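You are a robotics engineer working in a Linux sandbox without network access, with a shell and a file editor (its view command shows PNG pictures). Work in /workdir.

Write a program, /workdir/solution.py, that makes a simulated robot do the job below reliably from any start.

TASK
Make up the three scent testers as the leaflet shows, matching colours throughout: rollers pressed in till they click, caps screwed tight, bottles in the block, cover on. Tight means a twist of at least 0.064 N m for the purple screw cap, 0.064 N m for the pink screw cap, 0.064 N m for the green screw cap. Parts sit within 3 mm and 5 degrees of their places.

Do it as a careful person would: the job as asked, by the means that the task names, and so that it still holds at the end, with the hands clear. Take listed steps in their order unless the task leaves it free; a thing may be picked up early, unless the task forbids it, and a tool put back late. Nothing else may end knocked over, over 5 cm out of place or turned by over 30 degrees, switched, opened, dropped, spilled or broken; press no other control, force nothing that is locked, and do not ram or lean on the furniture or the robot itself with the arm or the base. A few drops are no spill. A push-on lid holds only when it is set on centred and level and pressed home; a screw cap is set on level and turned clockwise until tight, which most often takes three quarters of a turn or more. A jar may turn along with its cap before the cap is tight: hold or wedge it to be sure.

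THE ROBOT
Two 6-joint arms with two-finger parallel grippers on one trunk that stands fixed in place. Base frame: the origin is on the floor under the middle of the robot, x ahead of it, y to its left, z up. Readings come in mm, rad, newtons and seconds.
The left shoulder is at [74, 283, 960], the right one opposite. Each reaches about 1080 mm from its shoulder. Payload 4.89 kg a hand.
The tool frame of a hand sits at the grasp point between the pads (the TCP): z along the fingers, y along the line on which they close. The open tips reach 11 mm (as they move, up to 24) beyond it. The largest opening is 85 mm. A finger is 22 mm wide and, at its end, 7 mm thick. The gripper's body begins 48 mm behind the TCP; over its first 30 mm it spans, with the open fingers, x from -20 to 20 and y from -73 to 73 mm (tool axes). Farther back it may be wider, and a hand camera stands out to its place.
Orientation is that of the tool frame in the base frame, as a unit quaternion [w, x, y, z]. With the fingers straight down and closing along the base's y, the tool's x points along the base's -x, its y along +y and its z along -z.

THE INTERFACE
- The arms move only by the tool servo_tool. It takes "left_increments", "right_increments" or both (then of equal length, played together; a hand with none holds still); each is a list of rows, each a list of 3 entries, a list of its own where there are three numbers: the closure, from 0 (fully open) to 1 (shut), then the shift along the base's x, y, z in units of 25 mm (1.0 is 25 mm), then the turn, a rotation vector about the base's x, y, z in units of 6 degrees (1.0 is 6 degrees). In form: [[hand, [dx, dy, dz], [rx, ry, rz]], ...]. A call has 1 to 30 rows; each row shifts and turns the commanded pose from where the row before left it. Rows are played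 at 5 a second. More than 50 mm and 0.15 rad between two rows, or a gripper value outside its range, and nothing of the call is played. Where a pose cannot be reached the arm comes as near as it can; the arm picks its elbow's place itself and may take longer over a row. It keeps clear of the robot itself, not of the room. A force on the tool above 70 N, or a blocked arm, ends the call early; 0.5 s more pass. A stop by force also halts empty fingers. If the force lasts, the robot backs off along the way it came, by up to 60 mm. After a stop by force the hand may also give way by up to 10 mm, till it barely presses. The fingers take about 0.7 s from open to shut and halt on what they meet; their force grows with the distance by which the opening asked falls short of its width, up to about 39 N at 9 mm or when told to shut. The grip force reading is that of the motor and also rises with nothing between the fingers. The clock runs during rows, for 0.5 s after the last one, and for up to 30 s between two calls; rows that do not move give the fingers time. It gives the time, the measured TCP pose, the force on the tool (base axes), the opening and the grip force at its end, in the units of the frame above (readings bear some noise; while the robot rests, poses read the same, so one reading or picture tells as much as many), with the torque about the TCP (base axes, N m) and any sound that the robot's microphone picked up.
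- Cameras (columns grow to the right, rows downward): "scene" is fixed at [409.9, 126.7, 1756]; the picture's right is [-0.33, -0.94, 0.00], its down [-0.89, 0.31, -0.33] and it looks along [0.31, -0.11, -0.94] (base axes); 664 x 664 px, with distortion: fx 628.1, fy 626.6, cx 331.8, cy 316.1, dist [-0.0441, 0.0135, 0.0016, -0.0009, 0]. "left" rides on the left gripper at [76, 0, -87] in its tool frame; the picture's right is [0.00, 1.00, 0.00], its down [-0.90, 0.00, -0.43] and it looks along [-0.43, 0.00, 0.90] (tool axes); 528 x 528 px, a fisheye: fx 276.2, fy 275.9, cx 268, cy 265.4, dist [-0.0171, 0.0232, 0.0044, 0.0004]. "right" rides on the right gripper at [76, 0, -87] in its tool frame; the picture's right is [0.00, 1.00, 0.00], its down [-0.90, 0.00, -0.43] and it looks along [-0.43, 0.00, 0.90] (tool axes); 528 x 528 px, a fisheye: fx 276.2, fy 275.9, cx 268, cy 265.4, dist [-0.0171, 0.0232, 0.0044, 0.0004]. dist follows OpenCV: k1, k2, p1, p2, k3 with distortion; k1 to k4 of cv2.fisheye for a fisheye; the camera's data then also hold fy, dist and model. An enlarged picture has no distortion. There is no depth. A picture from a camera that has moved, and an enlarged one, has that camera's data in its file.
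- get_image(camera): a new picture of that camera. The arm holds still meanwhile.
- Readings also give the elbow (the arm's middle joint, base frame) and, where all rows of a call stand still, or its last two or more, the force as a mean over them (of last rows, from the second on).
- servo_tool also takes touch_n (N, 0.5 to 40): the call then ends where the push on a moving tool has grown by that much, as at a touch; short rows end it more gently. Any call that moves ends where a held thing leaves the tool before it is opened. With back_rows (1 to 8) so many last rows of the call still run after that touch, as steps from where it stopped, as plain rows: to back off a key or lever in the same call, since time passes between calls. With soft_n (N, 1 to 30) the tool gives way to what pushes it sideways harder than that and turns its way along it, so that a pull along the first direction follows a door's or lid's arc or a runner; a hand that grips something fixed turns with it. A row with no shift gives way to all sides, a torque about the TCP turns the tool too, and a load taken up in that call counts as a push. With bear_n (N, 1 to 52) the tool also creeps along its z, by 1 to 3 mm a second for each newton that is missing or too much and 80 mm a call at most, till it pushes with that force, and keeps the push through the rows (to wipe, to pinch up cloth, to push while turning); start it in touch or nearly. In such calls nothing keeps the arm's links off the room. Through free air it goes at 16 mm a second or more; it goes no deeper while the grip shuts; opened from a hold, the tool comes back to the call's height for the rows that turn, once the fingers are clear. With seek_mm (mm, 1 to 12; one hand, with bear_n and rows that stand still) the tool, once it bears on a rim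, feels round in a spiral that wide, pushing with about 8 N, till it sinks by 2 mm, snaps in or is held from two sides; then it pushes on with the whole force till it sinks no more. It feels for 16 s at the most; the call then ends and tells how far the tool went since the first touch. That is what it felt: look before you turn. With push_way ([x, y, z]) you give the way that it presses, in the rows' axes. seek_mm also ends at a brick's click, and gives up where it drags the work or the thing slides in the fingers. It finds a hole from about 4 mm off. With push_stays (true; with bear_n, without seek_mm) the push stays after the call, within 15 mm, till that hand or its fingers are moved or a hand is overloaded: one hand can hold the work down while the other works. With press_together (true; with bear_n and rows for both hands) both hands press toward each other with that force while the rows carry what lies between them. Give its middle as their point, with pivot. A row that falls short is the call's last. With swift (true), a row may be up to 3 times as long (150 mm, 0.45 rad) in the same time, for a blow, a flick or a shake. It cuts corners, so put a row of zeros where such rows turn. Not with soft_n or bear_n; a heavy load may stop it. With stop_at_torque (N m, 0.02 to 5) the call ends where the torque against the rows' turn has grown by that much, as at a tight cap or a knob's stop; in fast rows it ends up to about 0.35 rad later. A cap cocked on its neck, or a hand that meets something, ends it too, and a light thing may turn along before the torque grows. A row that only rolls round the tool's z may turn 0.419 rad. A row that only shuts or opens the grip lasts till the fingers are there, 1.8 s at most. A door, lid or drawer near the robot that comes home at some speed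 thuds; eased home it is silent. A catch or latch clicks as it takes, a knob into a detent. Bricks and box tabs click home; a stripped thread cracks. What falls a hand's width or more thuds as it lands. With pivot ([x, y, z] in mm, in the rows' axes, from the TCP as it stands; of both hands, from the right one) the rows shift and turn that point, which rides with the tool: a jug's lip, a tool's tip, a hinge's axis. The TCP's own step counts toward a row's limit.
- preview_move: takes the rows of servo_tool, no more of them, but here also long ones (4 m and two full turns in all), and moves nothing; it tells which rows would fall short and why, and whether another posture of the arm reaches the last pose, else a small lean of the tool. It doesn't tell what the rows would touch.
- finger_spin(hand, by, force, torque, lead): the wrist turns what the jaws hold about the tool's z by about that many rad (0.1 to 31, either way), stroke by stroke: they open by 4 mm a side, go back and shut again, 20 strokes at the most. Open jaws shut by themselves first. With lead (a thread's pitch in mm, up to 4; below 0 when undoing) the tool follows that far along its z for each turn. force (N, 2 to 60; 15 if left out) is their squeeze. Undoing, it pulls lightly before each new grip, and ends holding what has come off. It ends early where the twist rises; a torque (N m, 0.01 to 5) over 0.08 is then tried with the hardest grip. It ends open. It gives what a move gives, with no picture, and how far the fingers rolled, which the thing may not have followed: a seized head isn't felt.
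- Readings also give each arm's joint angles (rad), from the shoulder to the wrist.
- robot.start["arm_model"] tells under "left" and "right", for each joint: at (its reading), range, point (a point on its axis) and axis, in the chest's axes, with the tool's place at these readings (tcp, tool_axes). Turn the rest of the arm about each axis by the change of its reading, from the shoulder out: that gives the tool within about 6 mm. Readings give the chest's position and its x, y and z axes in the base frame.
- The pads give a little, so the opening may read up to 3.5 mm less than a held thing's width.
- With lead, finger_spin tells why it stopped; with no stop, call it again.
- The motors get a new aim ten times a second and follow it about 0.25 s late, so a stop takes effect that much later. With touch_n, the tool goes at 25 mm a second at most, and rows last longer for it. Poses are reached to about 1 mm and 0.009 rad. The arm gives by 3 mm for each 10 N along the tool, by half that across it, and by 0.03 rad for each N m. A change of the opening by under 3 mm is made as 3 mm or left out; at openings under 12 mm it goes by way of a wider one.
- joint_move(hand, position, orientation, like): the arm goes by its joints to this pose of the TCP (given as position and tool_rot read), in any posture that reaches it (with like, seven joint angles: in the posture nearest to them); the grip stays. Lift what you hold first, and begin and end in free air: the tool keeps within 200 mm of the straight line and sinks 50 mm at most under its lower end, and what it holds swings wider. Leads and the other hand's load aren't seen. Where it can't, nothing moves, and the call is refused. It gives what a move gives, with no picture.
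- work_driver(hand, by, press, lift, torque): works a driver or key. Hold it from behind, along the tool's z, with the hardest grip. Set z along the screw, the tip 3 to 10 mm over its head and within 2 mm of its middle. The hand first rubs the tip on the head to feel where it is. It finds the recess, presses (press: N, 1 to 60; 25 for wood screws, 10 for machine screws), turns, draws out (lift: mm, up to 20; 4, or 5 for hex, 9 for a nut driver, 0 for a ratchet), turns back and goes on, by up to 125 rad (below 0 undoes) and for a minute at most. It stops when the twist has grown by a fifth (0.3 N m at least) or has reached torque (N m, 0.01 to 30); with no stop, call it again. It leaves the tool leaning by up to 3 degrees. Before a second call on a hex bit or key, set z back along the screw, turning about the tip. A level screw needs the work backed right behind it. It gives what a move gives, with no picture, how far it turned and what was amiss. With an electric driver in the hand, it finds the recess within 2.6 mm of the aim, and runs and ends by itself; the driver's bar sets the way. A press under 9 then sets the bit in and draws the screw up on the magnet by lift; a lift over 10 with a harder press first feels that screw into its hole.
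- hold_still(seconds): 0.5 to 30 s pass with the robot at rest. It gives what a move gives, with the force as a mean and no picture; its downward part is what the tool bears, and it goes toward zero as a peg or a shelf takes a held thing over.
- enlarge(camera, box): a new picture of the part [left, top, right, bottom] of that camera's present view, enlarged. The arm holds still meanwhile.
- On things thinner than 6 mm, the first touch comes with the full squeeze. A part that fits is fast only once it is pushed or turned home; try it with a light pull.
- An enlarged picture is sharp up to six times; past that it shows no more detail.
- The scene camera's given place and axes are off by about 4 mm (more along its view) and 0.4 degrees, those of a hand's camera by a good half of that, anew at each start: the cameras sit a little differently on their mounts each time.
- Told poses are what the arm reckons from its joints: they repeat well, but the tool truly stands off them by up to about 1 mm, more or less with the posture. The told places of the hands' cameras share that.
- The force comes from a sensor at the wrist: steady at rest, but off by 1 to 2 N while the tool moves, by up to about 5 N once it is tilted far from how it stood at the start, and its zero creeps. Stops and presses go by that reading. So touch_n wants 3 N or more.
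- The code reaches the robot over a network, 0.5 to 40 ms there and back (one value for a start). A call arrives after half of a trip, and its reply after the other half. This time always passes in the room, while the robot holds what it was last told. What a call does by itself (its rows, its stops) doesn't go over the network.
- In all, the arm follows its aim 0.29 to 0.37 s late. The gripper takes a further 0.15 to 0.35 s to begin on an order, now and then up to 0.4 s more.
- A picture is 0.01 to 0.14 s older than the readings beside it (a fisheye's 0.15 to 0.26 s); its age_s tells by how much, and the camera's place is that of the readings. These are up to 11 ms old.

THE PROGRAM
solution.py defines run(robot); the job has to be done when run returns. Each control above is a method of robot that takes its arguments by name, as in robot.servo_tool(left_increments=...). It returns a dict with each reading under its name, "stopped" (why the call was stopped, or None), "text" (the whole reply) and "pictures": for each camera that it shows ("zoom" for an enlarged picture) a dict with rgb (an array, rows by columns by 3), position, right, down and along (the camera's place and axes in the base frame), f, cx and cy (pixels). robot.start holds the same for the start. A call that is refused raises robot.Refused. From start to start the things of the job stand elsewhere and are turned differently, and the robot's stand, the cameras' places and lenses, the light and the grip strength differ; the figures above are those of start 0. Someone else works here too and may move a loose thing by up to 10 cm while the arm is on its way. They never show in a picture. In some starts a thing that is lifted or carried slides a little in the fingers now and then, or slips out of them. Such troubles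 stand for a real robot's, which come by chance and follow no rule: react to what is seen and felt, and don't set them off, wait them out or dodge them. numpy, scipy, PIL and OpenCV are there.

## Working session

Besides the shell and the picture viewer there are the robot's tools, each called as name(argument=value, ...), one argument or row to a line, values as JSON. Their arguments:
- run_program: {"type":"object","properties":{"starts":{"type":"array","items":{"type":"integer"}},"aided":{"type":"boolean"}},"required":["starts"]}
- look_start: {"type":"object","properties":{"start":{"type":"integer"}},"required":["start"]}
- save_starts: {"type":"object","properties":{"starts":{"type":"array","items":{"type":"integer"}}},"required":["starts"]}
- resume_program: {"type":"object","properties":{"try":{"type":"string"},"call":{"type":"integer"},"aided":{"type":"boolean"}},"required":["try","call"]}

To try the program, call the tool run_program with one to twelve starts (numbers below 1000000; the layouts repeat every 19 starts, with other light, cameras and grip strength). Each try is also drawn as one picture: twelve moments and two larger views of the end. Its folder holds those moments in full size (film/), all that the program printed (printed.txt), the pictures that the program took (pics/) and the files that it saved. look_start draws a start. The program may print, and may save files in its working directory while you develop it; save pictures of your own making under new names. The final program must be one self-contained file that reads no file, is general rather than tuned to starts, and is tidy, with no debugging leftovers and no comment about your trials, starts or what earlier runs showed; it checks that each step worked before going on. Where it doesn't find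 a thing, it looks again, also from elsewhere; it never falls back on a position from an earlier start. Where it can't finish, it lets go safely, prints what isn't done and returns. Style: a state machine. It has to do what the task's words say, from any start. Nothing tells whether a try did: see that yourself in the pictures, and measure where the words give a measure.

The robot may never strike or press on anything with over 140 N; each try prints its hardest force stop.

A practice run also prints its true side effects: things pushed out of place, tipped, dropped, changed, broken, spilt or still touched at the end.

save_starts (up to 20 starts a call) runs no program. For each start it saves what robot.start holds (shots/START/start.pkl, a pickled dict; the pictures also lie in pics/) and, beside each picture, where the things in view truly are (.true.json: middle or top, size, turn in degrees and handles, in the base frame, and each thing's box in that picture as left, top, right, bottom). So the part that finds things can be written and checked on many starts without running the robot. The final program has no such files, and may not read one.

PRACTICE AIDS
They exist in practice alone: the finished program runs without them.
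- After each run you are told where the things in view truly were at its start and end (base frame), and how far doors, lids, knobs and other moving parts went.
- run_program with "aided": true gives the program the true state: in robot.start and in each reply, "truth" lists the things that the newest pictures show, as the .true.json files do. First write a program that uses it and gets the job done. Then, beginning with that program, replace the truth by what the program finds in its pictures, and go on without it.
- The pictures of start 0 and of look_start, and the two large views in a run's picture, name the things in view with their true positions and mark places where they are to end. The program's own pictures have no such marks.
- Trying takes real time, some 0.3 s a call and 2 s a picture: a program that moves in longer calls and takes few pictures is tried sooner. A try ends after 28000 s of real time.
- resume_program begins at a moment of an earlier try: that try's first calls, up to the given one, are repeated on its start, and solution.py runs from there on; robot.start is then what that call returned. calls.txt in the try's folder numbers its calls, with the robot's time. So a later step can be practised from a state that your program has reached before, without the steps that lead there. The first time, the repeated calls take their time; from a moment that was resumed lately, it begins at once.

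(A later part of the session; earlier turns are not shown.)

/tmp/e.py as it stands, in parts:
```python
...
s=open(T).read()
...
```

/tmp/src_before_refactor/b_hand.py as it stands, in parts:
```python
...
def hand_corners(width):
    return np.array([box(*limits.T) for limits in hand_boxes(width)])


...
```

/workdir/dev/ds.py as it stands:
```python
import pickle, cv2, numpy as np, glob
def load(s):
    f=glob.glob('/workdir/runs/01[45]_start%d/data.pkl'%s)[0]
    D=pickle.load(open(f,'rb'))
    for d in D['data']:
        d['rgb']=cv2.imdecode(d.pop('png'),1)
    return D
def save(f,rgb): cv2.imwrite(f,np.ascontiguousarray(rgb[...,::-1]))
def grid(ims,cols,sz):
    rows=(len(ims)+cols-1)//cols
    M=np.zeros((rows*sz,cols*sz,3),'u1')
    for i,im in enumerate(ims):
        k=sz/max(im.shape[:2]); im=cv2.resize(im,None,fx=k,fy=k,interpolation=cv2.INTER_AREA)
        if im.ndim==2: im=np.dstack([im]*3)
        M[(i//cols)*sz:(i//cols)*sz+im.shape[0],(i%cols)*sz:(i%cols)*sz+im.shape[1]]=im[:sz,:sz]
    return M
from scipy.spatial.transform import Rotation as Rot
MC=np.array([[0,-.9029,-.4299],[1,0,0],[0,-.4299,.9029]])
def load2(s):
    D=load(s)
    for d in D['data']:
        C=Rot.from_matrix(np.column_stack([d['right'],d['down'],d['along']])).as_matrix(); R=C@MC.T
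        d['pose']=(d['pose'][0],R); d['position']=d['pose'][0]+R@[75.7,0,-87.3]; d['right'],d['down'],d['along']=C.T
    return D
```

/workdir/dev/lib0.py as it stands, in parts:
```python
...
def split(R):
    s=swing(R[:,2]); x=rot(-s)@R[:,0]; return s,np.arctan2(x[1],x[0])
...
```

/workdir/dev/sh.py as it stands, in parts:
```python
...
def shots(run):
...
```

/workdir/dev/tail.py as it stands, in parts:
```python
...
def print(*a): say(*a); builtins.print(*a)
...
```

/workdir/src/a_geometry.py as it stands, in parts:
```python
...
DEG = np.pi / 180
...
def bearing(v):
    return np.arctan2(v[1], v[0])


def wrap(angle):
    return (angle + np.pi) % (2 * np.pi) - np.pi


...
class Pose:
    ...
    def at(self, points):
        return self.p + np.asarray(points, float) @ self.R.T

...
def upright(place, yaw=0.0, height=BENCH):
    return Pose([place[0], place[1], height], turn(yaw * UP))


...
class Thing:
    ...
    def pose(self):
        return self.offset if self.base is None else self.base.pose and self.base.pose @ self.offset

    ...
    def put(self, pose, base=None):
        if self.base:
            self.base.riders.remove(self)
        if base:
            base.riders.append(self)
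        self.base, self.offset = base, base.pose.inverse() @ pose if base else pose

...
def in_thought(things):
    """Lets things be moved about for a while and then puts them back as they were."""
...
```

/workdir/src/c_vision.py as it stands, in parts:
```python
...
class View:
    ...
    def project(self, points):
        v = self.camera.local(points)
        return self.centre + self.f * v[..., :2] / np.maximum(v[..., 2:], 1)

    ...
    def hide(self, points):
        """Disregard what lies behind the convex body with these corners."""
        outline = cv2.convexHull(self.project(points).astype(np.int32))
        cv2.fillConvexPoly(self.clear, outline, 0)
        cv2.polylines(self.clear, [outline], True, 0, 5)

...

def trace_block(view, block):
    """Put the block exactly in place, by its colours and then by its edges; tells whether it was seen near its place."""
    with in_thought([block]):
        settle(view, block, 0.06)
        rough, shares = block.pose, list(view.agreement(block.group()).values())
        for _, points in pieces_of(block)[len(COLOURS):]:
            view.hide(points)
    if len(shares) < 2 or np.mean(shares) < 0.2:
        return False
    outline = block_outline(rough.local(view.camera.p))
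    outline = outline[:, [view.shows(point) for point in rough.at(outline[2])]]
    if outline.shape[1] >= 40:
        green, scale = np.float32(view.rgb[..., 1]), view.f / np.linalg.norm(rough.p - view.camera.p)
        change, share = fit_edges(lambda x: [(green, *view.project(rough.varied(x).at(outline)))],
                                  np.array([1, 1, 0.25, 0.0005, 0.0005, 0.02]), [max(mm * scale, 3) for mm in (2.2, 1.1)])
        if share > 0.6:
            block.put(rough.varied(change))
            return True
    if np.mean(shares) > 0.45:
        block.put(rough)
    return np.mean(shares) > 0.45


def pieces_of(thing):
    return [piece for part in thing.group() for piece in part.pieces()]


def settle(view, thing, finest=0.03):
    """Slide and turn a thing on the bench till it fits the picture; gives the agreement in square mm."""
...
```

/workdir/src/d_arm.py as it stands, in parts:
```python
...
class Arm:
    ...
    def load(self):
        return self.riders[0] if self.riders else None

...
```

```bash
cd /workdir && for s in 19 21 24 25 27; do f=runs/031_start$s/log.txt; echo "== $s $(grep -c touch $f) $(tail -1 $f)"; grep -B7 -A4 -E "Trouble|thud|crack" $f | cut -c1-190 | head -50; done
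```

```text
== 19 20  937 #515 cpu 26 1
 842 #463   block [768.2  46.8] 59.0 z 0.4 err [-0.9 -0.2  0.4] 0 0.94
 844 #465   held err [-1.1 -0.5 -0.2] 0 tilt 0 tool [-1.2  0.1 -0.2] w 22.4 F [-0.6 -0.4 -0.5]
 850 #468    !! ['touch'] [789.7, 82.8, 847.2] [-0.1, -0.6, 1.1]
 850 #468   lowered [-0.1  0.  -0.9] F [-0.1 -0.6  1.1]
 855 #471 FETCH cover left 0  25 
 861 #474    ** truth moved clear cover [801.0, 406.0, 789.0] -> [840.0, 491.0, 789.0] 113.0 0
 861 #474   hover cover err [-39.5 -84.4   0. ] 4 tilt 0 {} 
 861 #474 Trouble: the cover is not where it was
 879 #484 searched; missing []
 879 #484 FETCH cover left 12  23 
 888 #488   hover cover err [ 0.1 -0.9  0. ] 0 tilt 0 {} 
 896 #493   grasp 54.0 [-0.4  0.2  0.1]
== 21 20  935 #528 cpu 27 1
 659 #379   block [704.5 -81.4] -74.7 z 0.3 err [ 0.5 -0.4  0.3] 0 0.87
 661 #381   held err [0.3 0.2 0.8] 0 tilt 0 tool [ 0.1 -0.3  0.8] w 22.8 F [ 1.1 -0.2 -0.3]
 667 #385    !! ['touch'] [694.1, -40.7, 847.8] [0.1, 0.0, 0.3]
 667 #385   lowered [-0.2  0.5  0. ] F [0.1 0.  0.3]
 671 #388 FETCH green cap right 72  25 
 682 #392    ** truth moved green screw cap [855.0, -404.0, 761.0] -> [766.0, -376.0, 762.0] 75.0 90
 682 #392   hover green cap err [ 89.8 -29.2  -0.5] 12 tilt 90 {'gr': -1.0} (1, np.float32(0.015793579))
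 682 #392 Trouble: the green cap is not where it was
 715 #409 searched; missing []
 715 #409        rack err [-3.4  1.5  0.5] -3 tilt 0
 715 #409        green cap err [ 0.2 -0.4 -0.5] 91 tilt 90
 715 #409 FETCH green cap right -90  44 to rest [795.  -50.5 761.5]
== 24 48 1117 #646 cpu 31 2
 212 #143    !! ['heard: snap'] [711.8, 3.6, 854.6] [-1.2, 2.3, 28.3]
 212 #143    bore 30 z 854.6 [-1.2  2.3 28.3] -0.03
 214 #145 PRESSED purple roller
 214 #145 FETCH pink roller right 84  26 
 223 #149   hover pink roller err [0.8 0.  0.2] -0 tilt 94 {'pi': 0.95, 'pa': 0.79} 
 230 #154   grasp 14.7 [ 0.2 -0.8 -0.3]
 231 #155    !! ['stopped in row 3 (right hand): the held thing left the tool; the commanded pose is now the measured one'] [755.0, -373.7, 808.3] [0.1, 0.8, 0.2]
 231 #155 Trouble: the pink roller slipped out of the fingers
 241 #159    ** truth moved pink roller [763.0, -367.0, 757.0] -> [788.0, -348.0, 757.0] 139.0 94
 264 #178 searched; missing []
 264 #178        pink roller err [0.4 0.5 0.2] 74 tilt 94
 264 #178        purple cap err [ 0.1 -0.2  0.5] -179 tilt 90
--
 635 #388    !! ['touch'] [668.8, -91.1, 854.2] [-1.5, 0.7, 3.4]
 638 #390    !! ['touch'] [667.5, -83.6, 849.7] [-1.5, 0.3, 2.3]
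 641 #392    !! ['touch'] [665.7, -89.8, 854.1] [-1.4, 0.8, 2.6]
 644 #394    !! ['touch'] [665.8, -86.2, 850.3] [-1.5, 0.8, 2.7]
 647 #396    !! ['touch'] [670.4, -88.9, 854.0] [-1.1, 0.5, 3.4]
 650 #398    !! ['touch'] [669.7, -85.3, 850.1] [-1.3, 0.9, 3.5]
 650 #398   lowered [ 1.6  2.3 11.8] F [-1.3  0.9  3.5]
 650 #398 Trouble: the green cap did not come to stand at its place
 653 #401   lifted err [-0.2  2.  -0.7] 0 tilt 1 tool [ 0.  -0.2 -2.1] w 22.4 F [-1.3  0.5  0.2]
 659 #403   held err [-0.7 -1.2 -1.9] 92 tilt 90 tool [ 0.6 -0.7 -2.2] w 22.4 F [-0.1 -0.1  0.1]
 663 #406    !! ['touch'] [788.5, -381.1, 776.8] [1.0, 0.0, 1.8]
 663 #406   lowered [-0.1  0.1 -0.6] F [1.  0.  1.8]
== 25 21  978 #574 cpu 31 1
 729 #436   grasp 22.7 [-0.5 -0.3  0.4]
 730 #438   lifted err [-0.3 -0.1  0.5] -89 tilt 90 tool [-0.1  0.1  0.6] w 22.7 F [-1.3 -0.2  0.4]
 736 #440   block [868.7  60.2] 80.9 z 1.2 err [-0.3 -0.8  1.2] -0 0.82
 739 #442   held err [ 0.4 -0.4 -0.2] 0 tilt 0 tool [ 0.3 -0.4  0.4] w 22.7 F [-3.6  3.   0.2]
 744 #445    !! ['touch'] [863.9, 2.8, 832.4] [-3.4, 3.3, 1.7]
 744 #445   lowered [-0.  -0.1 -1.1] F [-3.4  3.3  1.7]
 750 #449 SCREWED purple cap [ 0.  0. 51.]
 750 #449 Trouble: there is no room to turn the purple cap
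 774 #459 searched; missing []
 774 #459 FETCH block left 12  9 to rest [849.4  60.4 749.5]
 785 #463   block [868.9  60.4] 80.8 z 0.8 err [-0.1 -0.6  0.8] -0 0.87
 794 #469   grasp 46.1 [-0.4  0.1  0.1]
== 27 21  861 #509 cpu 24 1
 434 #276    !! ['touch'] [880.7, 154.2, 867.9] [0.3, 0.2, -0.7]
 437 #278    !! ['touch'] [882.7, 152.9, 869.3] [-0.2, -0.3, 0.3]
 442 #280    !! ['touch'] [879.6, 154.5, 847.5] [0.2, 0.2, 1.8]
 442 #280   lowered [-1.2  0.7  0. ] F [0.2 0.2 1.8]
 445 #283 FETCH pink cap right 90  42 to rest [824.4  42.8 761.5]
 458 #287    ** truth moved pink screw cap [831.0, -129.0, 761.0] -> [839.0, -45.0, 762.0] -88.0 90
 458 #287   hover pink cap err [ -7.3 -83.1  -0.5] -57 tilt 90 {'pi': -1.0} (1, np.float32(0.04285588))
 458 #287 Trouble: the pink cap is not where it was
 482 #300 searched; missing []
 482 #300        pink cap err [-0.   2.3 -0.5] 89 tilt 90
 482 #300 FETCH pink cap left 72  23 
 493 #304   hover pink cap err [ 0.3  0.9 -0.5] 89 tilt 90 {'pi': 0.99} (1, np.float32(0.04012258))
```

```bash
cd /workdir && sed -n '/231 #155/,/ 720 #/p' runs/031_start24/log.txt | cut -c1-200 | sed -n '1,140p'
```

```text
 231 #155    !! ['stopped in row 3 (right hand): the held thing left the tool; the commanded pose is now the measured one'] [755.0, -373.7, 808.3] [0.1, 0.8, 0.2]
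 231 #155 Trouble: the pink roller slipped out of the fingers
 241 #159    ** truth moved pink roller [763.0, -367.0, 757.0] -> [788.0, -348.0, 757.0] 139.0 94
 264 #178 searched; missing []
 264 #178        pink roller err [0.4 0.5 0.2] 74 tilt 94
 264 #178        purple cap err [ 0.1 -0.2  0.5] -179 tilt 90
 264 #178 FETCH pink roller right 78  24 
 275 #182   hover pink roller err [ 1.1 -0.1  0.2] 76 tilt 94 {'pi': 0.94, 'pa': 0.78} 
 282 #187   grasp 14.4 [-0.2 -0.6  0. ]
 283 #189   lifted err [0.6 0.5 0.5] 73 tilt 94 tool [ 0.9 -0.1  0.2] w 14.4 F [0.1 1.  0.4]
 289 #191   block [688.4 -32.5] -123.3 z 0.4 err [ 1.4 -0.5  0.4] -0 0.97
 292 #193   held err [ 0.7 -0.4 -0.4] 0 tilt 1 tool [ 0.5 -0.3  0.6] w 14.4 F [ 0.2  0.3 -0.2]
 296 #197    !! ['touch'] [700.6, -49.7, 838.9] [0.3, 0.3, 0.9]
 299 #199    !! ['touch'] [701.0, -51.0, 839.1] [-0.3, 0.2, 0.2]
 303 #201    !! ['touch'] [698.8, -48.7, 832.4] [-0.3, 0.3, 1.1]
 303 #201   lowered [-1.5  0.9 -0.9] F [-0.3  0.3  1.1]
 314 #207   block [687.7 -31.8] -123.5 z 0.7 err [0.7 0.2 0.7] -0 0.88
 320 #211    !! ['touch'] [688.3, -32.2, 856.6] [0.7, 0.0, 2.2]
 322 #212    !! ['heard: snap'] [689.4, -31.4, 854.8] [-0.2, 0.3, 29.8]
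 322 #212    bore 30 z 854.8 [-0.2  0.3 29.8] -0.01
 324 #214 PRESSED pink roller
 324 #214 FETCH green roller right 84  24 
 331 #217   hover green roller err [0.6 0.1 0.2] 0 tilt 94 {'gr': 0.92, 'pa': 0.88} 
 337 #222   grasp 14.7 [-0.   0.1  0.3]
 339 #224   lifted err [0.8 0.2 0.2] 12 tilt 95 tool [-0.5  0.6  0.3] w 14.7 F [ 0.1  0.4 -0.6]
 348 #227   block [688.5 -32.8] -123.3 z 0.5 err [ 1.5 -0.8  0.5] -0 0.97
 351 #229   held err [-0.4  0.2 -0.3] 0 tilt 1 tool [ 0.3  0.1 -0.5] w 14.7 F [ 0.1 -0.2 -0.4]
 355 #232    !! ['touch'] [678.5, -82.2, 830.0] [-0.1, 0.1, 0.7]
 355 #232   lowered [-0.8  0.7 -0.3] F [-0.1  0.1  0.7]
 366 #238   block [688.  -31.7] -123.4 z 0.9 err [1.  0.2 0.9] -0 0.79
 371 #242    !! ['touch'] [665.3, -66.8, 856.8] [-0.4, 0.4, 2.2]
 373 #243    !! ['heard: snap'] [666.9, -66.2, 854.8] [-1.7, 0.1, 30.8]
 373 #243    bore 30 z 854.8 [-1.7  0.1 30.8] -0.02
 376 #245 PRESSED green roller
 376 #245 FETCH pink cap left 72  22 
 387 #249   hover pink cap err [-0.4  0.2  0.5] -0 tilt 90 {'pi': 0.99} (1, np.float32(0.019494867))
 394 #254   grasp 22.7 [ 0.5  0.  -0.2]
 395 #256   lifted err [-1.1 -0.6  0.4] -94 tilt 90 tool [ 1.3  0.1 -0. ] w 22.7 F [ 0.6  1.2 -0.6]
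 406 #259   block [687.3 -31.4] -123.2 z 0.6 err [0.3 0.6 0.6] -0 0.90
 409 #261   held err [ 0.4 -0.7 -0.4] 0 tilt 0 tool [ 0.2  0.7 -0.5] w 22.7 F [ 1.4  2.2 -1.3]
 414 #264    !! ['touch'] [696.0, -18.6, 832.2] [0.9, 2.6, 0.4]
 414 #264   lowered [ 0.3  0.  -0.8] F [0.9 2.6 0.4]
 426 #270   block [687.7 -31.1] -123.3 z 0.1 err [-0.3 -0.1  0.1] -0 0.97
 433 #275   grasp 22.7 [-0.6  0.6  0.1]
 438 #276    bore 4 z 849.3 [0.  1.  4.2] 0.01
 457 #284   grasp 22.7 [ 0.1  0.3 -0.3]
 462 #285    bore 4 z 847.3 [0.  0.9 3.7] 0.0
 465 #287 SCREWED pink cap [ 0.  -0.  46.5]
 465 #287 FETCH pink bottle right 0  26 
 478 #292   block [688.5 -31.5] -123.4 z 0.7 err [ 0.6 -0.5  0.7] -0 0.91
 487 #298   grasp 22.4 [ 0.2  0.2 -0.4]
 508 #306   grasp 25.0 [-0.5 -0.3 -0.4]
 521 #316   twist True [-0.02, 0.07, 0.09, 0.1, 0.09, 0.12, 0.11, 0.11, 0.14, 0.38]
 525 #319 TIGHTENED
 526 #321   lifted err [0.2 0.6 0.5] 0 tilt 1 tool [0.5 0.4 0.5] w 22.4 F [0.2 0.4 0.1]
 537 #324   block [688.4 -31.2] -123.3 z 0.7 err [ 0.5 -0.2  0.7] -0 1.00
 539 #326   held err [0.6 0.2 0.9] 0 tilt 1 tool [0.7 0.1 0.9] w 22.4 F [0.3 0.1 0.2]
 545 #329    !! ['touch'] [688.9, -31.3, 847.8] [0.6, -0.4, 1.6]
 545 #329   lowered [ 0.1 -0.2 -0.1] F [ 0.6 -0.4  1.6]
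 548 #332 FETCH green cap right 72  25 
 554 #335   hover green cap err [1.5 0.3 0.5] -1 tilt 90 {'gr': 0.92} (1, np.float32(0.03766551))
 561 #340   grasp 22.7 [ 0.  -0.3  0.4]
 562 #342   lifted err [ 0.6  0.  -0.5] -156 tilt 90 tool [ 0.3  0.4 -0.6] w 22.7 F [-0.5  0.8  0.6]
 570 #345   block [687.4 -37.7] -123.2 z 5.6 err [-0.4 -6.5  5.6] -0 0.91
 573 #347   held err [ 0.   1.9 -0.2] 0 tilt 1 tool [-0.4 -0.4 -1.8] w 22.4 F [-0.9  0.5  1.2]
 577 #350    !! ['touch'] [668.5, -87.3, 853.4] [-1.8, 0.3, 3.0]
 580 #352    !! ['touch'] [668.7, -88.9, 854.0] [-1.7, 0.2, 3.3]
 584 #354    !! ['touch'] [667.5, -85.8, 850.2] [-1.5, 0.7, 2.3]
 586 #356    !! ['touch'] [666.8, -89.0, 853.9] [-1.0, 0.4, 2.2]
 590 #358    !! ['touch'] [666.6, -87.3, 853.5] [-1.5, 0.7, 2.3]
 592 #360    !! ['touch'] [669.3, -87.4, 853.5] [-1.4, 0.4, 2.4]
 595 #362    !! ['touch'] [669.8, -87.5, 853.5] [-1.4, 0.3, 2.2]
 598 #364    !! ['touch'] [668.3, -89.6, 854.1] [-1.3, 0.0, 2.9]
 602 #366    !! ['touch'] [667.8, -84.6, 849.9] [-1.6, 1.0, 2.0]
 604 #368    !! ['touch'] [667.1, -89.6, 854.2] [-1.6, 0.9, 3.4]
 608 #370    !! ['touch'] [666.8, -86.1, 850.3] [-1.2, 1.2, 3.4]
 610 #372    !! ['touch'] [669.4, -89.0, 854.1] [-1.2, 0.6, 2.7]
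 614 #374    !! ['touch'] [668.4, -85.4, 850.3] [-1.2, 1.0, 3.4]
 616 #376    !! ['touch'] [667.8, -91.0, 853.9] [-1.5, 0.6, 2.4]
 620 #378    !! ['touch'] [666.3, -84.3, 849.7] [-1.2, 0.6, 2.7]
 622 #380    !! ['touch'] [670.4, -90.6, 854.1] [-1.2, 0.9, 2.8]
 626 #382    !! ['touch'] [668.6, -83.5, 849.2] [-1.4, 0.6, 2.2]
 629 #384    !! ['touch'] [665.4, -88.6, 854.0] [-1.7, 0.8, 2.9]
 632 #386    !! ['touch'] [671.0, -87.1, 853.4] [-1.6, 0.7, 2.8]
 635 #388    !! ['touch'] [668.8, -91.1, 854.2] [-1.5, 0.7, 3.4]
 638 #390    !! ['touch'] [667.5, -83.6, 849.7] [-1.5, 0.3, 2.3]
 641 #392    !! ['touch'] [665.7, -89.8, 854.1] [-1.4, 0.8, 2.6]
 644 #394    !! ['touch'] [665.8, -86.2, 850.3] [-1.5, 0.8, 2.7]
 647 #396    !! ['touch'] [670.4, -88.9, 854.0] [-1.1, 0.5, 3.4]
 650 #398    !! ['touch'] [669.7, -85.3, 850.1] [-1.3, 0.9, 3.5]
 650 #398   lowered [ 1.6  2.3 11.8] F [-1.3  0.9  3.5]
 650 #398 Trouble: the green cap did not come to stand at its place
 653 #401   lifted err [-0.2  2.  -0.7] 0 tilt 1 tool [ 0.  -0.2 -2.1] w 22.4 F [-1.3  0.5  0.2]
 659 #403   held err [-0.7 -1.2 -1.9] 92 tilt 90 tool [ 0.6 -0.7 -2.2] w 22.4 F [-0.1 -0.1  0.1]
 663 #406    !! ['touch'] [788.5, -381.1, 776.8] [1.0, 0.0, 1.8]
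 663 #406   lowered [-0.1  0.1 -0.6] F [1.  0.  1.8]
 699 #427 searched; missing []
 699 #427        rack err [-1.2  3.3  0.5] 3 tilt 0
 699 #427        purple cap err [ 0.1 -0.2  0.5] -179 tilt 90
 699 #427        green cap err [-1.   1.  -0.5] 90 tilt 90
 699 #427 FETCH green cap right 60  22 
 711 #431   hover green cap err [ 0.3 -0.7 -0.5] 90 tilt 90 {'gr': 0.93} (1, np.float32(0.031164965))
 717 #436   grasp 22.7 [-0.1 -0.6 -0.2]
 718 #438   lifted err [-0.1 -0.9  0.1] 91 tilt 90 tool [ 0.5 -0.7 -0.2] w 22.7 F [ 1.2 -0.6 -0.5]
 724 #440   block [688.9 -32.7] -123.3 z 0.7 err [ 0.9 -1.7  0.7] -0 1.00
 727 #442   held err [ 0.3 -0.1 -0.7] 0 tilt 0 tool [ 0.6 -0.3 -0.2] w 22.7 F [-1.8  0.8  1.9]
 733 #445    !! ['touch'] [668.5, -82.2, 834.7] [-1.6, 0.7, 3.2]
 733 #445   lowered [-0.2  0.6 -1.2] F [-1.6  0.7  3.2]
 749 #452   block [688.8 -31.5] -123.2 z 0.5 err [ 0.8 -0.5  0.5] -0 0.99
 756 #457   grasp 22.7 [-0.1  0.2  0.1]
 761 #458    bore 4 z 850.9 [-0.2  0.4  2. ] 0.01
 779 #466   grasp 22.7 [ 0.2 -0.3 -0.7]
 784 #467    bore 4 z 848.0 [-0.3 -0.1  4.4] 0.01
 787 #469 SCREWED green cap [ 0.  -0.  47.1]
 787 #469 FETCH green bottle right 0  26 
 794 #472   block [688.7 -31.5] -123.3 z 1.0 err [0.7 0.5 1. ] -0 0.86
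 802 #478   grasp 22.7 [ 0.1 -0.2  0.4]
 823 #486   grasp 25.0 [0.  0.6 0.5]
 848 #506   twist True [0.0, 0.02, 0.01, 0.02, 0.01, 0.01, 0.0, 0.04, 0.04, 0.06, 0.06, 0.08, 0.08, 0.09, 0.1, 0.09, 0.13, 0.13, 0.12, 0.24]
 852 #509 TIGHTENED
 853 #511   lifted err [ 0.5 -0.7 -0.2] 0 tilt 0 tool [-0.4  0.7 -0.3] w 22.7 F [0.2 0.4 0.7]
 864 #514   block [688.9 -31.2] -123.3 z 1.0 err [0.9 0.8 1. ] -0 0.90
 866 #516   held err [ 0.3  0.2 -0.4] 0 tilt 0 tool [ 0.4 -0.1 -0.4] w 22.7 F [-0.3  0.4  0.7]
 872 #520    !! ['touch'] [666.4, -66.7, 848.1] [0.1, 0.8, 2.3]
 872 #520   lowered [ 0.4 -0.3 -0.9] F [0.1 0.8 2.3]
 876 #523 FETCH purple cap right 60  22 
 881 #526   hover purple cap err [ 0.6 -0.1  0.5] -0 tilt 90 {'pu': 0.85} (0, np.float32(0.40598956))
 881 #526 FETCH purple cap left 72  25 
 892 #530   hover purple cap err [-0.7 -0.3  0.5] 1 tilt 90 {'pu': 0.93} (1, np.float32(0.037670486))
 899 #535   grasp 22.7 [-0.5 -0.1 -0.3]
 900 #537   lifted err [-0.2 -0.1  0.3] -89 tilt 90 tool [0.3 0.2 0.2] w 22.7 F [ 0.7  0.4 -0.7]
 910 #540   block [688.8 -31.1] -122.8 z 0.5 err [-0.2  0.9  0.5] 0 0.91
 914 #542   held err [0.1 0.1 0.2] 0 tilt 0 tool [-0.1  0.1  0.2] w 22.7 F [ 1.6  2.2 -0.9]
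 919 #545    !! ['touch'] [720.0, 16.4, 832.0] [0.9, 2.2, 0.6]
 919 #545   lowered [ 0.2 -0.5 -0.1] F [0.9 2.2 0.6]
 931 #551   block [688.6 -31.1] -123.0 z 0.3 err [-0.4  0.9  0.3] 0 0.97
 938 #556   grasp 22.7 [0.  0.3 0.1]
 943 #557    bore 4 z 849.8 [ 0.3 -0.4  2.9] 0.02
 961 #565   grasp 22.7 [0.5 0.6 0.7]
 966 #566    bore 4 z 848.6 [-0.2  0.6  3.7] 0.02
```

```bash
cd /workdir && grep -E "FETCH|SCREWED|Trouble" runs/031_start25/log.txt | cut -c1-200; grep -B1 -A8 "FETCH pink cap" runs/031_start27/log.txt | cut -c1-170|head -5;  sed -n '/ 4[0-3][0-9] #/p' runs/031_start27/log.txt | cut -c1-170
```

```text
  49 #41 FETCH block left 12  20 to rest [868.6  60.6 750. ]
  84 #61 FETCH purple bottle left 0  24 
 114 #81 FETCH pink bottle left 0  25 
 142 #101 FETCH green bottle left 0  26 
 169 #121 FETCH pink roller left 78  17 
 218 #151 FETCH green roller left -94  41 to rest [761.   23.3 758. ]
 242 #169 FETCH green roller left 74  22 
 294 #200 FETCH purple roller right 78  23 
 355 #232 FETCH pink cap right -90  41 to rest [768.8  21.6 761.5]
 366 #236 FETCH pink cap right 60  23 
 448 #279 SCREWED pink cap [-0.  -0.  46.5]
 448 #279 FETCH pink bottle left 0  23 
 520 #322 FETCH green cap right 60  16 
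 614 #365 SCREWED green cap [ 0.  -0.  46.8]
 614 #365 FETCH green bottle left 0  24 
 685 #408 FETCH purple cap right 90  45 to rest [811.5  35.  761.5]
 719 #428 FETCH purple cap right 72  25 
 750 #449 SCREWED purple cap [ 0.  0. 51.]
 750 #449 Trouble: there is no room to turn the purple cap
 774 #459 FETCH block left 12  9 to rest [849.4  60.4 749.5]
 849 #499 SCREWED purple cap [ 0.  -0.  46.8]
 849 #499 FETCH purple bottle left 0  24 
 921 #543 FETCH cover left 0  25 
 442 #280   lowered [-1.2  0.7  0. ] F [0.2 0.2 1.8]
 445 #283 FETCH pink cap right 90  42 to rest [824.4  42.8 761.5]
 458 #287    ** truth moved pink screw cap [831.0, -129.0, 761.0] -> [839.0, -45.0, 762.0] -88.0 90
 458 #287   hover pink cap err [ -7.3 -83.1  -0.5] -57 tilt 90 {'pi': -1.0} (1, np.float32(0.04285588))
 458 #287 Trouble: the pink cap is not where it was
 404 #253   grasp 24.7 [0.2 0.3 0.6]
 416 #263   twist True [-0.02, 0.05, 0.07, 0.06, 0.08, 0.06, 0.1, 0.1, 0.1, 0.21]
 419 #266 TIGHTENED
 420 #268   lifted err [-0.2  1.3  0.2] 0 tilt 1 tool [-1.2 -0.6  0.2] w 22.8 F [ 0.1 -0.1 -0.1]
 428 #271   block [841.6 139.5] 19.4 z 0.1 err [-0.4  0.6  0.1] -1 0.96
 431 #273   held err [-0.9  0.7  0.4] 0 tilt 1 tool [-1.  -0.6  0.4] w 22.8 F [ 0.5 -0.2  0. ]
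 434 #276    !! ['touch'] [880.7, 154.2, 867.9] [0.3, 0.2, -0.7]
 437 #278    !! ['touch'] [882.7, 152.9, 869.3] [-0.2, -0.3, 0.3]
```

```bash
cd /workdir && cat dev/sh.py; python3 dev/sh.py 031_start24 "(324,345)" 2 700
```

```text
import sys,pickle,glob; sys.path.insert(0,'/workdir/dev')
from ds import save,grid
exec(''.join(open('/workdir/src/'+f).read() for f in('a_geometry.py','b_hand.py','c_vision.py','d_arm.py','e_planning.py')))
np.set_printoptions(precision=1,suppress=True,linewidth=200)
NAMES={'bottle':'%s tester bottle','cap':'%s screw cap','roller':'%s roller','block':'tester block','cover':'clear cover','rack':'roller rack'}
def tname(t): return NAMES[t.kind]%t.colour if t.colour else NAMES[t.kind]
def shots(run):
    out=[]
    for d in pickle.load(open(glob.glob('/workdir/runs/%s*/shots.pkl'%run)[0],'rb')):
        v=View(dict(rgb=cv2.imdecode(d['png'],1),f=d['f'],cx=d['centre'][0],cy=d['centre'][1]),Pose(*d['camera']))
        v.clear=np.unpackbits(d['clear'])[:v.clear.size].reshape(v.clear.shape); T={}
        for k,c,p,b in d['things']:
            t=Thing(k,c); T[str(t)]=t; t.put(p and Pose(*p),T.get(b))
        v.things=list(T.values()); v.tag=d['tag']; v.call=d['call']; v.truth=d['truth']; v.hand=Pose(*d['hand'][:2]); v.width=d['hand'][2]; v.run=run; out.append(v)
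    return out
def draw(im,v,pieces,col=(0,255,255)):
    for look,P in pieces: cv2.polylines(im,[cv2.convexHull(np.int32(v.project(P)*16))],True,col,1,cv2.LINE_AA,4)
def show(v,overlay=True):
    im=v.rgb.copy()
    if overlay:
        im[v.clear==0]=im[v.clear==0]*.8+[0,0,40]
        for t in v.things:
            if t.pose: draw(im,v,t.pieces() or [(0,t.corners()[1::2])])
    cv2.putText(im,'%s %s %d'%(v.run,v.tag,v.call),(4,18),0,.6,(255,255,255),2); return im
if __name__=='__main__':
    S=[v for v in shots(sys.argv[1]) if v.call in eval(sys.argv[2])]
    save('/tmp/a.png',grid([show(v,len(sys.argv)<6) for v in S],int(sys.argv[3]),int(sys.argv[4])))
```

View /tmp/a.png

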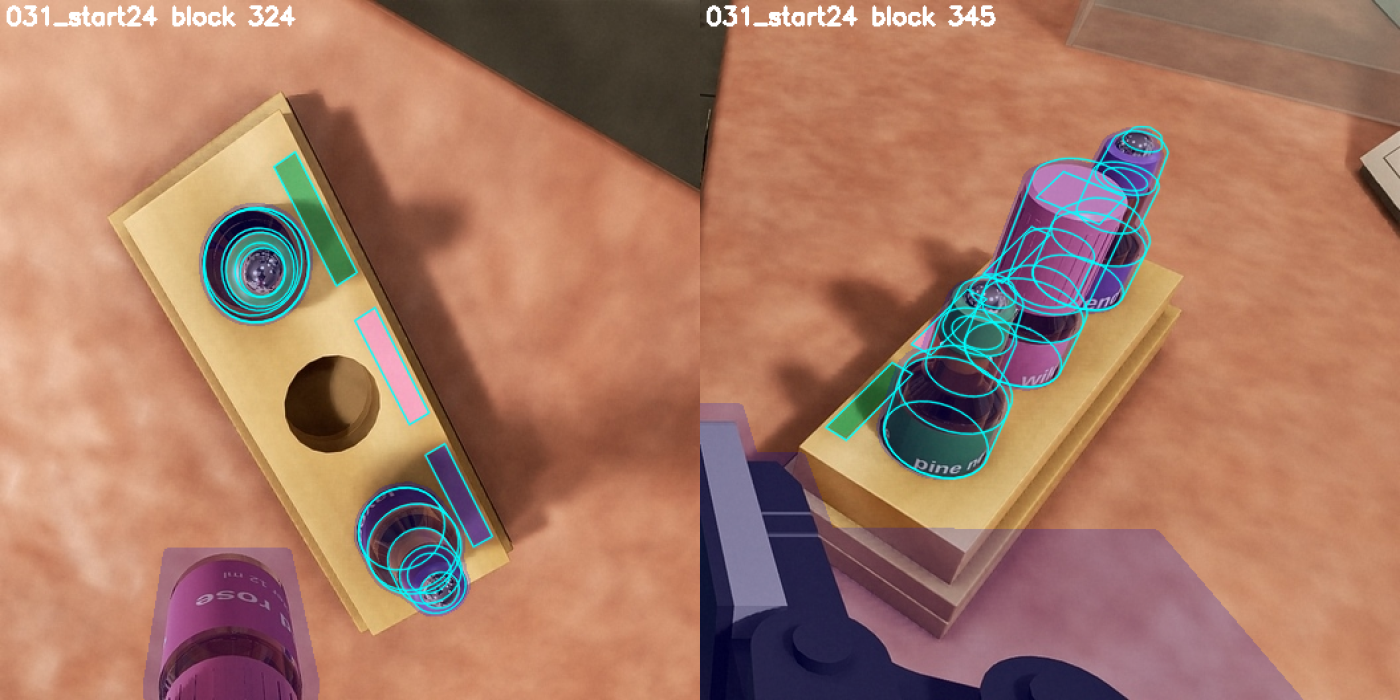

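```bash
cd /workdir && cat > dev/b9.py <<'EOF'
import sys; sys.path.insert(0,'/workdir/dev')
import sh; from sh import *
src=open('/workdir/src/c_vision.py').read()
runs=sorted(glob.glob('/workdir/runs/031_*'))[int(sys.argv[1])::2]
out=[]
for r in runs:
    for v in shots(r.split('/')[-1]):
        if v.tag!='block' or 'tester block' not in v.truth: continue
        T=v.truth['tester block']; b=v.things[0]; clear=v.clear.copy(); row=[]
        yaw=T['yaw']*DEG
        if abs(wrap(yaw-bearing(b.pose.R[:,0])))>1: continue
        for zs in ('0.25','0.05','0.01'):
            g=dict(sh.__dict__); exec(src.replace('np.array([1, 1, 0.25,','np.array([1, 1, %s,'%zs),g)
            b.put(upright(np.add(T['centre'],[.7,-.7,0]),yaw+.01)); v.clear=clear.copy()
            ok=g['trace_block'](v,b); row.append([ok,*(b.middle-T['centre'])])
        out.append((v.run,v.call,np.array(row)))
pickle.dump(out,open('/tmp/b9_%s.pkl'%sys.argv[1],'wb'))
EOF
sed -n '/^def trace_block/,/^def pieces_of/p' src/c_vision.py >/dev/null
(OMP_NUM_THREADS=1 python3 dev/b9.py 0 & OMP_NUM_THREADS=1 python3 dev/b9.py 1; wait) 2>&1 | tail; python3 - <<'EOF'
import pickle,numpy as np
np.set_printoptions(precision=2,suppress=True)
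o=pickle.load(open('/tmp/b9_0.pkl','rb'))+pickle.load(open('/tmp/b9_1.pkl','rb'))
A=np.array([r for _,_,r in o]); print(len(A),A[:,:,0].mean(0)); d=np.linalg.norm(A[:,:,1:3],axis=2)
for k in range(3):
    ok=A[:,k,0]>0; print(np.percentile(d[ok,k],[50,90,97,100]))
for (r,c,x),dd in zip(o,d):
    if dd.max()>1.7 or x[:,0].min()==0: print(r,c,x.ravel())
EOF
```

```text
218 [0.91 0.91 0.91]
[0.62 1.17 1.48 1.93]
[0.61 1.17 1.46 2.03]
[0.61 1.21 1.47 2.1 ]
031_start19 220 [ 0.   0.7 -0.7  0.   0.   0.7 -0.7  0.   0.   0.7 -0.7  0. ]
031_start23 254 [ 0.   0.7 -0.7  0.   0.   0.7 -0.7  0.   0.   0.7 -0.7  0. ]
031_start25 133 [ 0.   0.7 -0.7  0.   0.   0.7 -0.7  0.   0.   0.7 -0.7  0. ]
031_start25 182 [ 0.   0.7 -0.7  0.   0.   0.7 -0.7  0.   0.   0.7 -0.7  0. ]
031_start25 249 [ 0.   0.7 -0.7  0.   0.   0.7 -0.7  0.   0.   0.7 -0.7  0. ]
031_start25 336 [ 0.   0.7 -0.7  0.   0.   0.7 -0.7  0.   0.   0.7 -0.7  0. ]
031_start27 144 [ 0.   0.7 -0.7  0.   0.   0.7 -0.7  0.   0.   0.7 -0.7  0. ]
031_start27 176 [ 0.   0.7 -0.7  0.   0.   0.7 -0.7  0.   0.   0.7 -0.7  0. ]
031_start27 208 [ 0.   0.7 -0.7  0.   0.   0.7 -0.7  0.   0.   0.7 -0.7  0. ]
031_start27 314 [ 0.   0.7 -0.7  0.   0.   0.7 -0.7  0.   0.   0.7 -0.7  0. ]
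031_start20 120 [ 0.   0.7 -0.7  0.   0.   0.7 -0.7  0.   0.   0.7 -0.7  0. ]
031_start20 172 [ 0.   0.7 -0.7  0.   0.   0.7 -0.7  0.   0.   0.7 -0.7  0. ]
031_start20 303 [ 1.    1.15 -1.55  1.32  1.    1.26 -1.59  0.54  1.    1.34 -1.62  0.  ]
031_start20 504 [ 0.   0.7 -0.7  0.   0.   0.7 -0.7  0.   0.   0.7 -0.7  0. ]
031_start24 345 [ 0.   0.7 -0.7  0.   0.   0.7 -0.7  0.   0.   0.7 -0.7  0. ]
031_start24 440 [ 0.   0.7 -0.7  0.   0.   0.7 -0.7  0.   0.   0.7 -0.7  0. ]
031_start24 627 [ 0.   0.7 -0.7  0.   0.   0.7 -0.7  0.   0.   0.7 -0.7  0. ]
031_start26 445 [ 1.   -0.31  1.76  0.6   1.   -0.33  1.88  0.09  1.   -0.34  1.91  0.  ]
031_start28 147 [ 0.   0.7 -0.7  0.   0.   0.7 -0.7  0.   0.   0.7 -0.7  0. ]
031_start28 185 [ 0.   0.7 -0.7  0.   0.   0.7 -0.7  0.   0.   0.7 -0.7  0. ]
031_start28 216 [ 0.   0.7 -0.7  0.   0.   0.7 -0.7  0.   0.   0.7 -0.7  0. ]
031_start28 385 [ 0.   0.7 -0.7  0.   0.   0.7 -0.7  0.   0.   0.7 -0.7  0. ]
```

```bash
cd /workdir && python3 - <<'EOF'
s=open('dev/b9.py').read()
s=s.replace("b=v.things[0]; clear=v.clear.copy(); row=[]","""b=v.things[0]; row=[]
        for _,P in pieces_of(b)[3:]:
            H=cv2.convexHull(v.project(P).astype(np.int32)); cv2.fillConvexPoly(v.clear,H,1); cv2.polylines(v.clear,[H],True,1,25)
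        for C in hand_corners(round(v.width))[:9]: v.hide(v.hand.at(C))
        clear=v.clear.copy()""")
open('dev/b9.py','w').write(s)
EOF
cat > dev/b9s.py <<'EOF'
import pickle,numpy as np
np.set_printoptions(precision=2,suppress=True,linewidth=200)
o=pickle.load(open('/tmp/b9_0.pkl','rb'))+pickle.load(open('/tmp/b9_1.pkl','rb'))
A=np.array([r for _,_,r in o]); print(len(A),A[:,:,0].mean(0)); d=np.linalg.norm(A[:,:,1:3],axis=2)
for k in range(A.shape[1]):
    ok=A[:,k,0]>0; print(np.percentile(d[ok,k],[50,90,97,100]))
for (r,c,x),dd in zip(o,d):
    if dd.max()>1.7 or x[:,0].min()==0: print(r,c,x.ravel())
EOF
(OMP_NUM_THREADS=1 python3 dev/b9.py 0 & OMP_NUM_THREADS=1 python3 dev/b9.py 1; wait) 2>&1 | tail; python3 dev/b9s.py; python3 dev/sh.py 031_start22 "(287,)" 1 700
```

```text
218 [1. 1. 1.]
[0.62 1.23 1.6  1.92]
[0.61 1.22 1.46 2.  ]
[0.63 1.23 1.53 2.08]
031_start20 172 [ 1.   -0.67 -1.45 -0.2   1.   -0.68 -1.63 -0.04  1.   -0.68 -1.67 -0.  ]
031_start20 303 [ 1.    1.12 -1.55  1.39  1.    1.21 -1.59  0.67  1.    1.29 -1.62  0.  ]
031_start24 440 [ 1.    0.91 -1.54  0.53  1.    0.98 -1.27  0.14  1.    1.01 -1.18  0.  ]
031_start26 445 [ 1.   -0.32  1.76  0.6   1.   -0.34  1.88  0.08  1.   -0.34  1.9   0.  ]
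```

```bash
cd /workdir && cat > /tmp/t.py <<'EOF'
import sys; sys.path.insert(0,'/workdir/dev')
import sh; from sh import *
src=open('/workdir/src/c_vision.py').read()
v=[v for v in shots('031_start24') if v.call==345][0]
T=v.truth['tester block']; b=v.things[0]
for _,P in pieces_of(b)[3:]:
    H=cv2.convexHull(v.project(P).astype(np.int32)); cv2.fillConvexPoly(v.clear,H,1); cv2.polylines(v.clear,[H],True,1,25)
for C in hand_corners(round(v.width))[:9]: v.hide(v.hand.at(C))
clear=v.clear.copy(); rng=np.random.default_rng(0)
for k in range(14):
    d=rng.normal(0,2,3)*[1,1,0]; row=[]
    for zs in ('0.25','0.001'):
        g=dict(sh.__dict__); exec(src.replace('np.array([1, 1, 0.25,','np.array([1, 1, %s,'%zs),g)
        b.put(upright(np.add(T['centre'],d),T['yaw']*DEG,750.7)); v.clear=clear.copy()
        with in_thought([b]): settle(v,b,.06); r=b.middle-T['centre']
        ok=g['trace_block'](v,b); row+=[ok,b.middle-T['centre']]
    print(d,r,*row)
EOF
python3 /tmp/t.py
```

```text
[ 0.3 -0.3  0. ] [ 0.7 -1.2  0.7] True [-0.4 -6.4  5.5] True [ 1.1 -1.7  0.7]
[ 0.2 -1.1  0. ] [ 0.5 -1.3  0.7] True [-0.6 -6.7  5.4] True [ 0.9 -1.6  0.7]
[ 2.6  1.9 -0. ] [ 0.6 -1.3  0.7] True [-0.4 -6.4  5.5] True [ 1.  -1.6  0.7]
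[-2.5 -1.2  0. ] [ 0.6 -1.3  0.7] True [-0.4 -6.3  5.6] True [ 0.9 -1.6  0.7]
[-4.7 -0.4 -0. ] [ 0.7 -1.2  0.7] True [ 0.7 -3.1  2.2] True [ 1.1 -1.7  0.7]
[-1.5 -1.1 -0. ] [ 0.6 -1.3  0.7] True [-0.2 -6.2  5.7] True [ 1.2 -1.7  0.7]
[ 0.8  2.1 -0. ] [ 0.5 -1.1  0.7] True [ 0.6 -1.9  1.2] True [ 0.7 -1.5  0.7]
[ 2.7 -1.3  0. ] [ 0.5 -1.3  0.7] True [-0.5 -6.5  5.5] True [ 0.9 -1.6  0.7]
[ 1.8  0.2 -0. ] [ 0.7 -1.1  0.7] True [-0.5 -6.6  5.8] True [ 1.1 -1.7  0.7]
[-1.8 -0.9  0. ] [ 0.7 -1.2  0.7] True [-0.3 -6.3  5.7] True [ 1.  -1.6  0.7]
[-2.  -0.4 -0. ] [ 0.7 -1.3  0.7] True [-0.2 -6.2  5.6] True [ 1.1 -1.7  0.7]
[1.1 0.4 0. ] [ 0.7 -1.1  0.7] True [-0.3 -6.3  5.7] True [ 1.1 -1.7  0.7]
[-1.3 -0.3  0. ] [ 0.7 -1.3  0.7] True [-0.3 -6.3  5.6] True [ 1.2 -1.8  0.7]
[ 3.  -2.5  0. ] [ 0.7 -1.2  0.7] True [-0.3 -6.2  5.7] True [ 1.1 -1.7  0.7]
```

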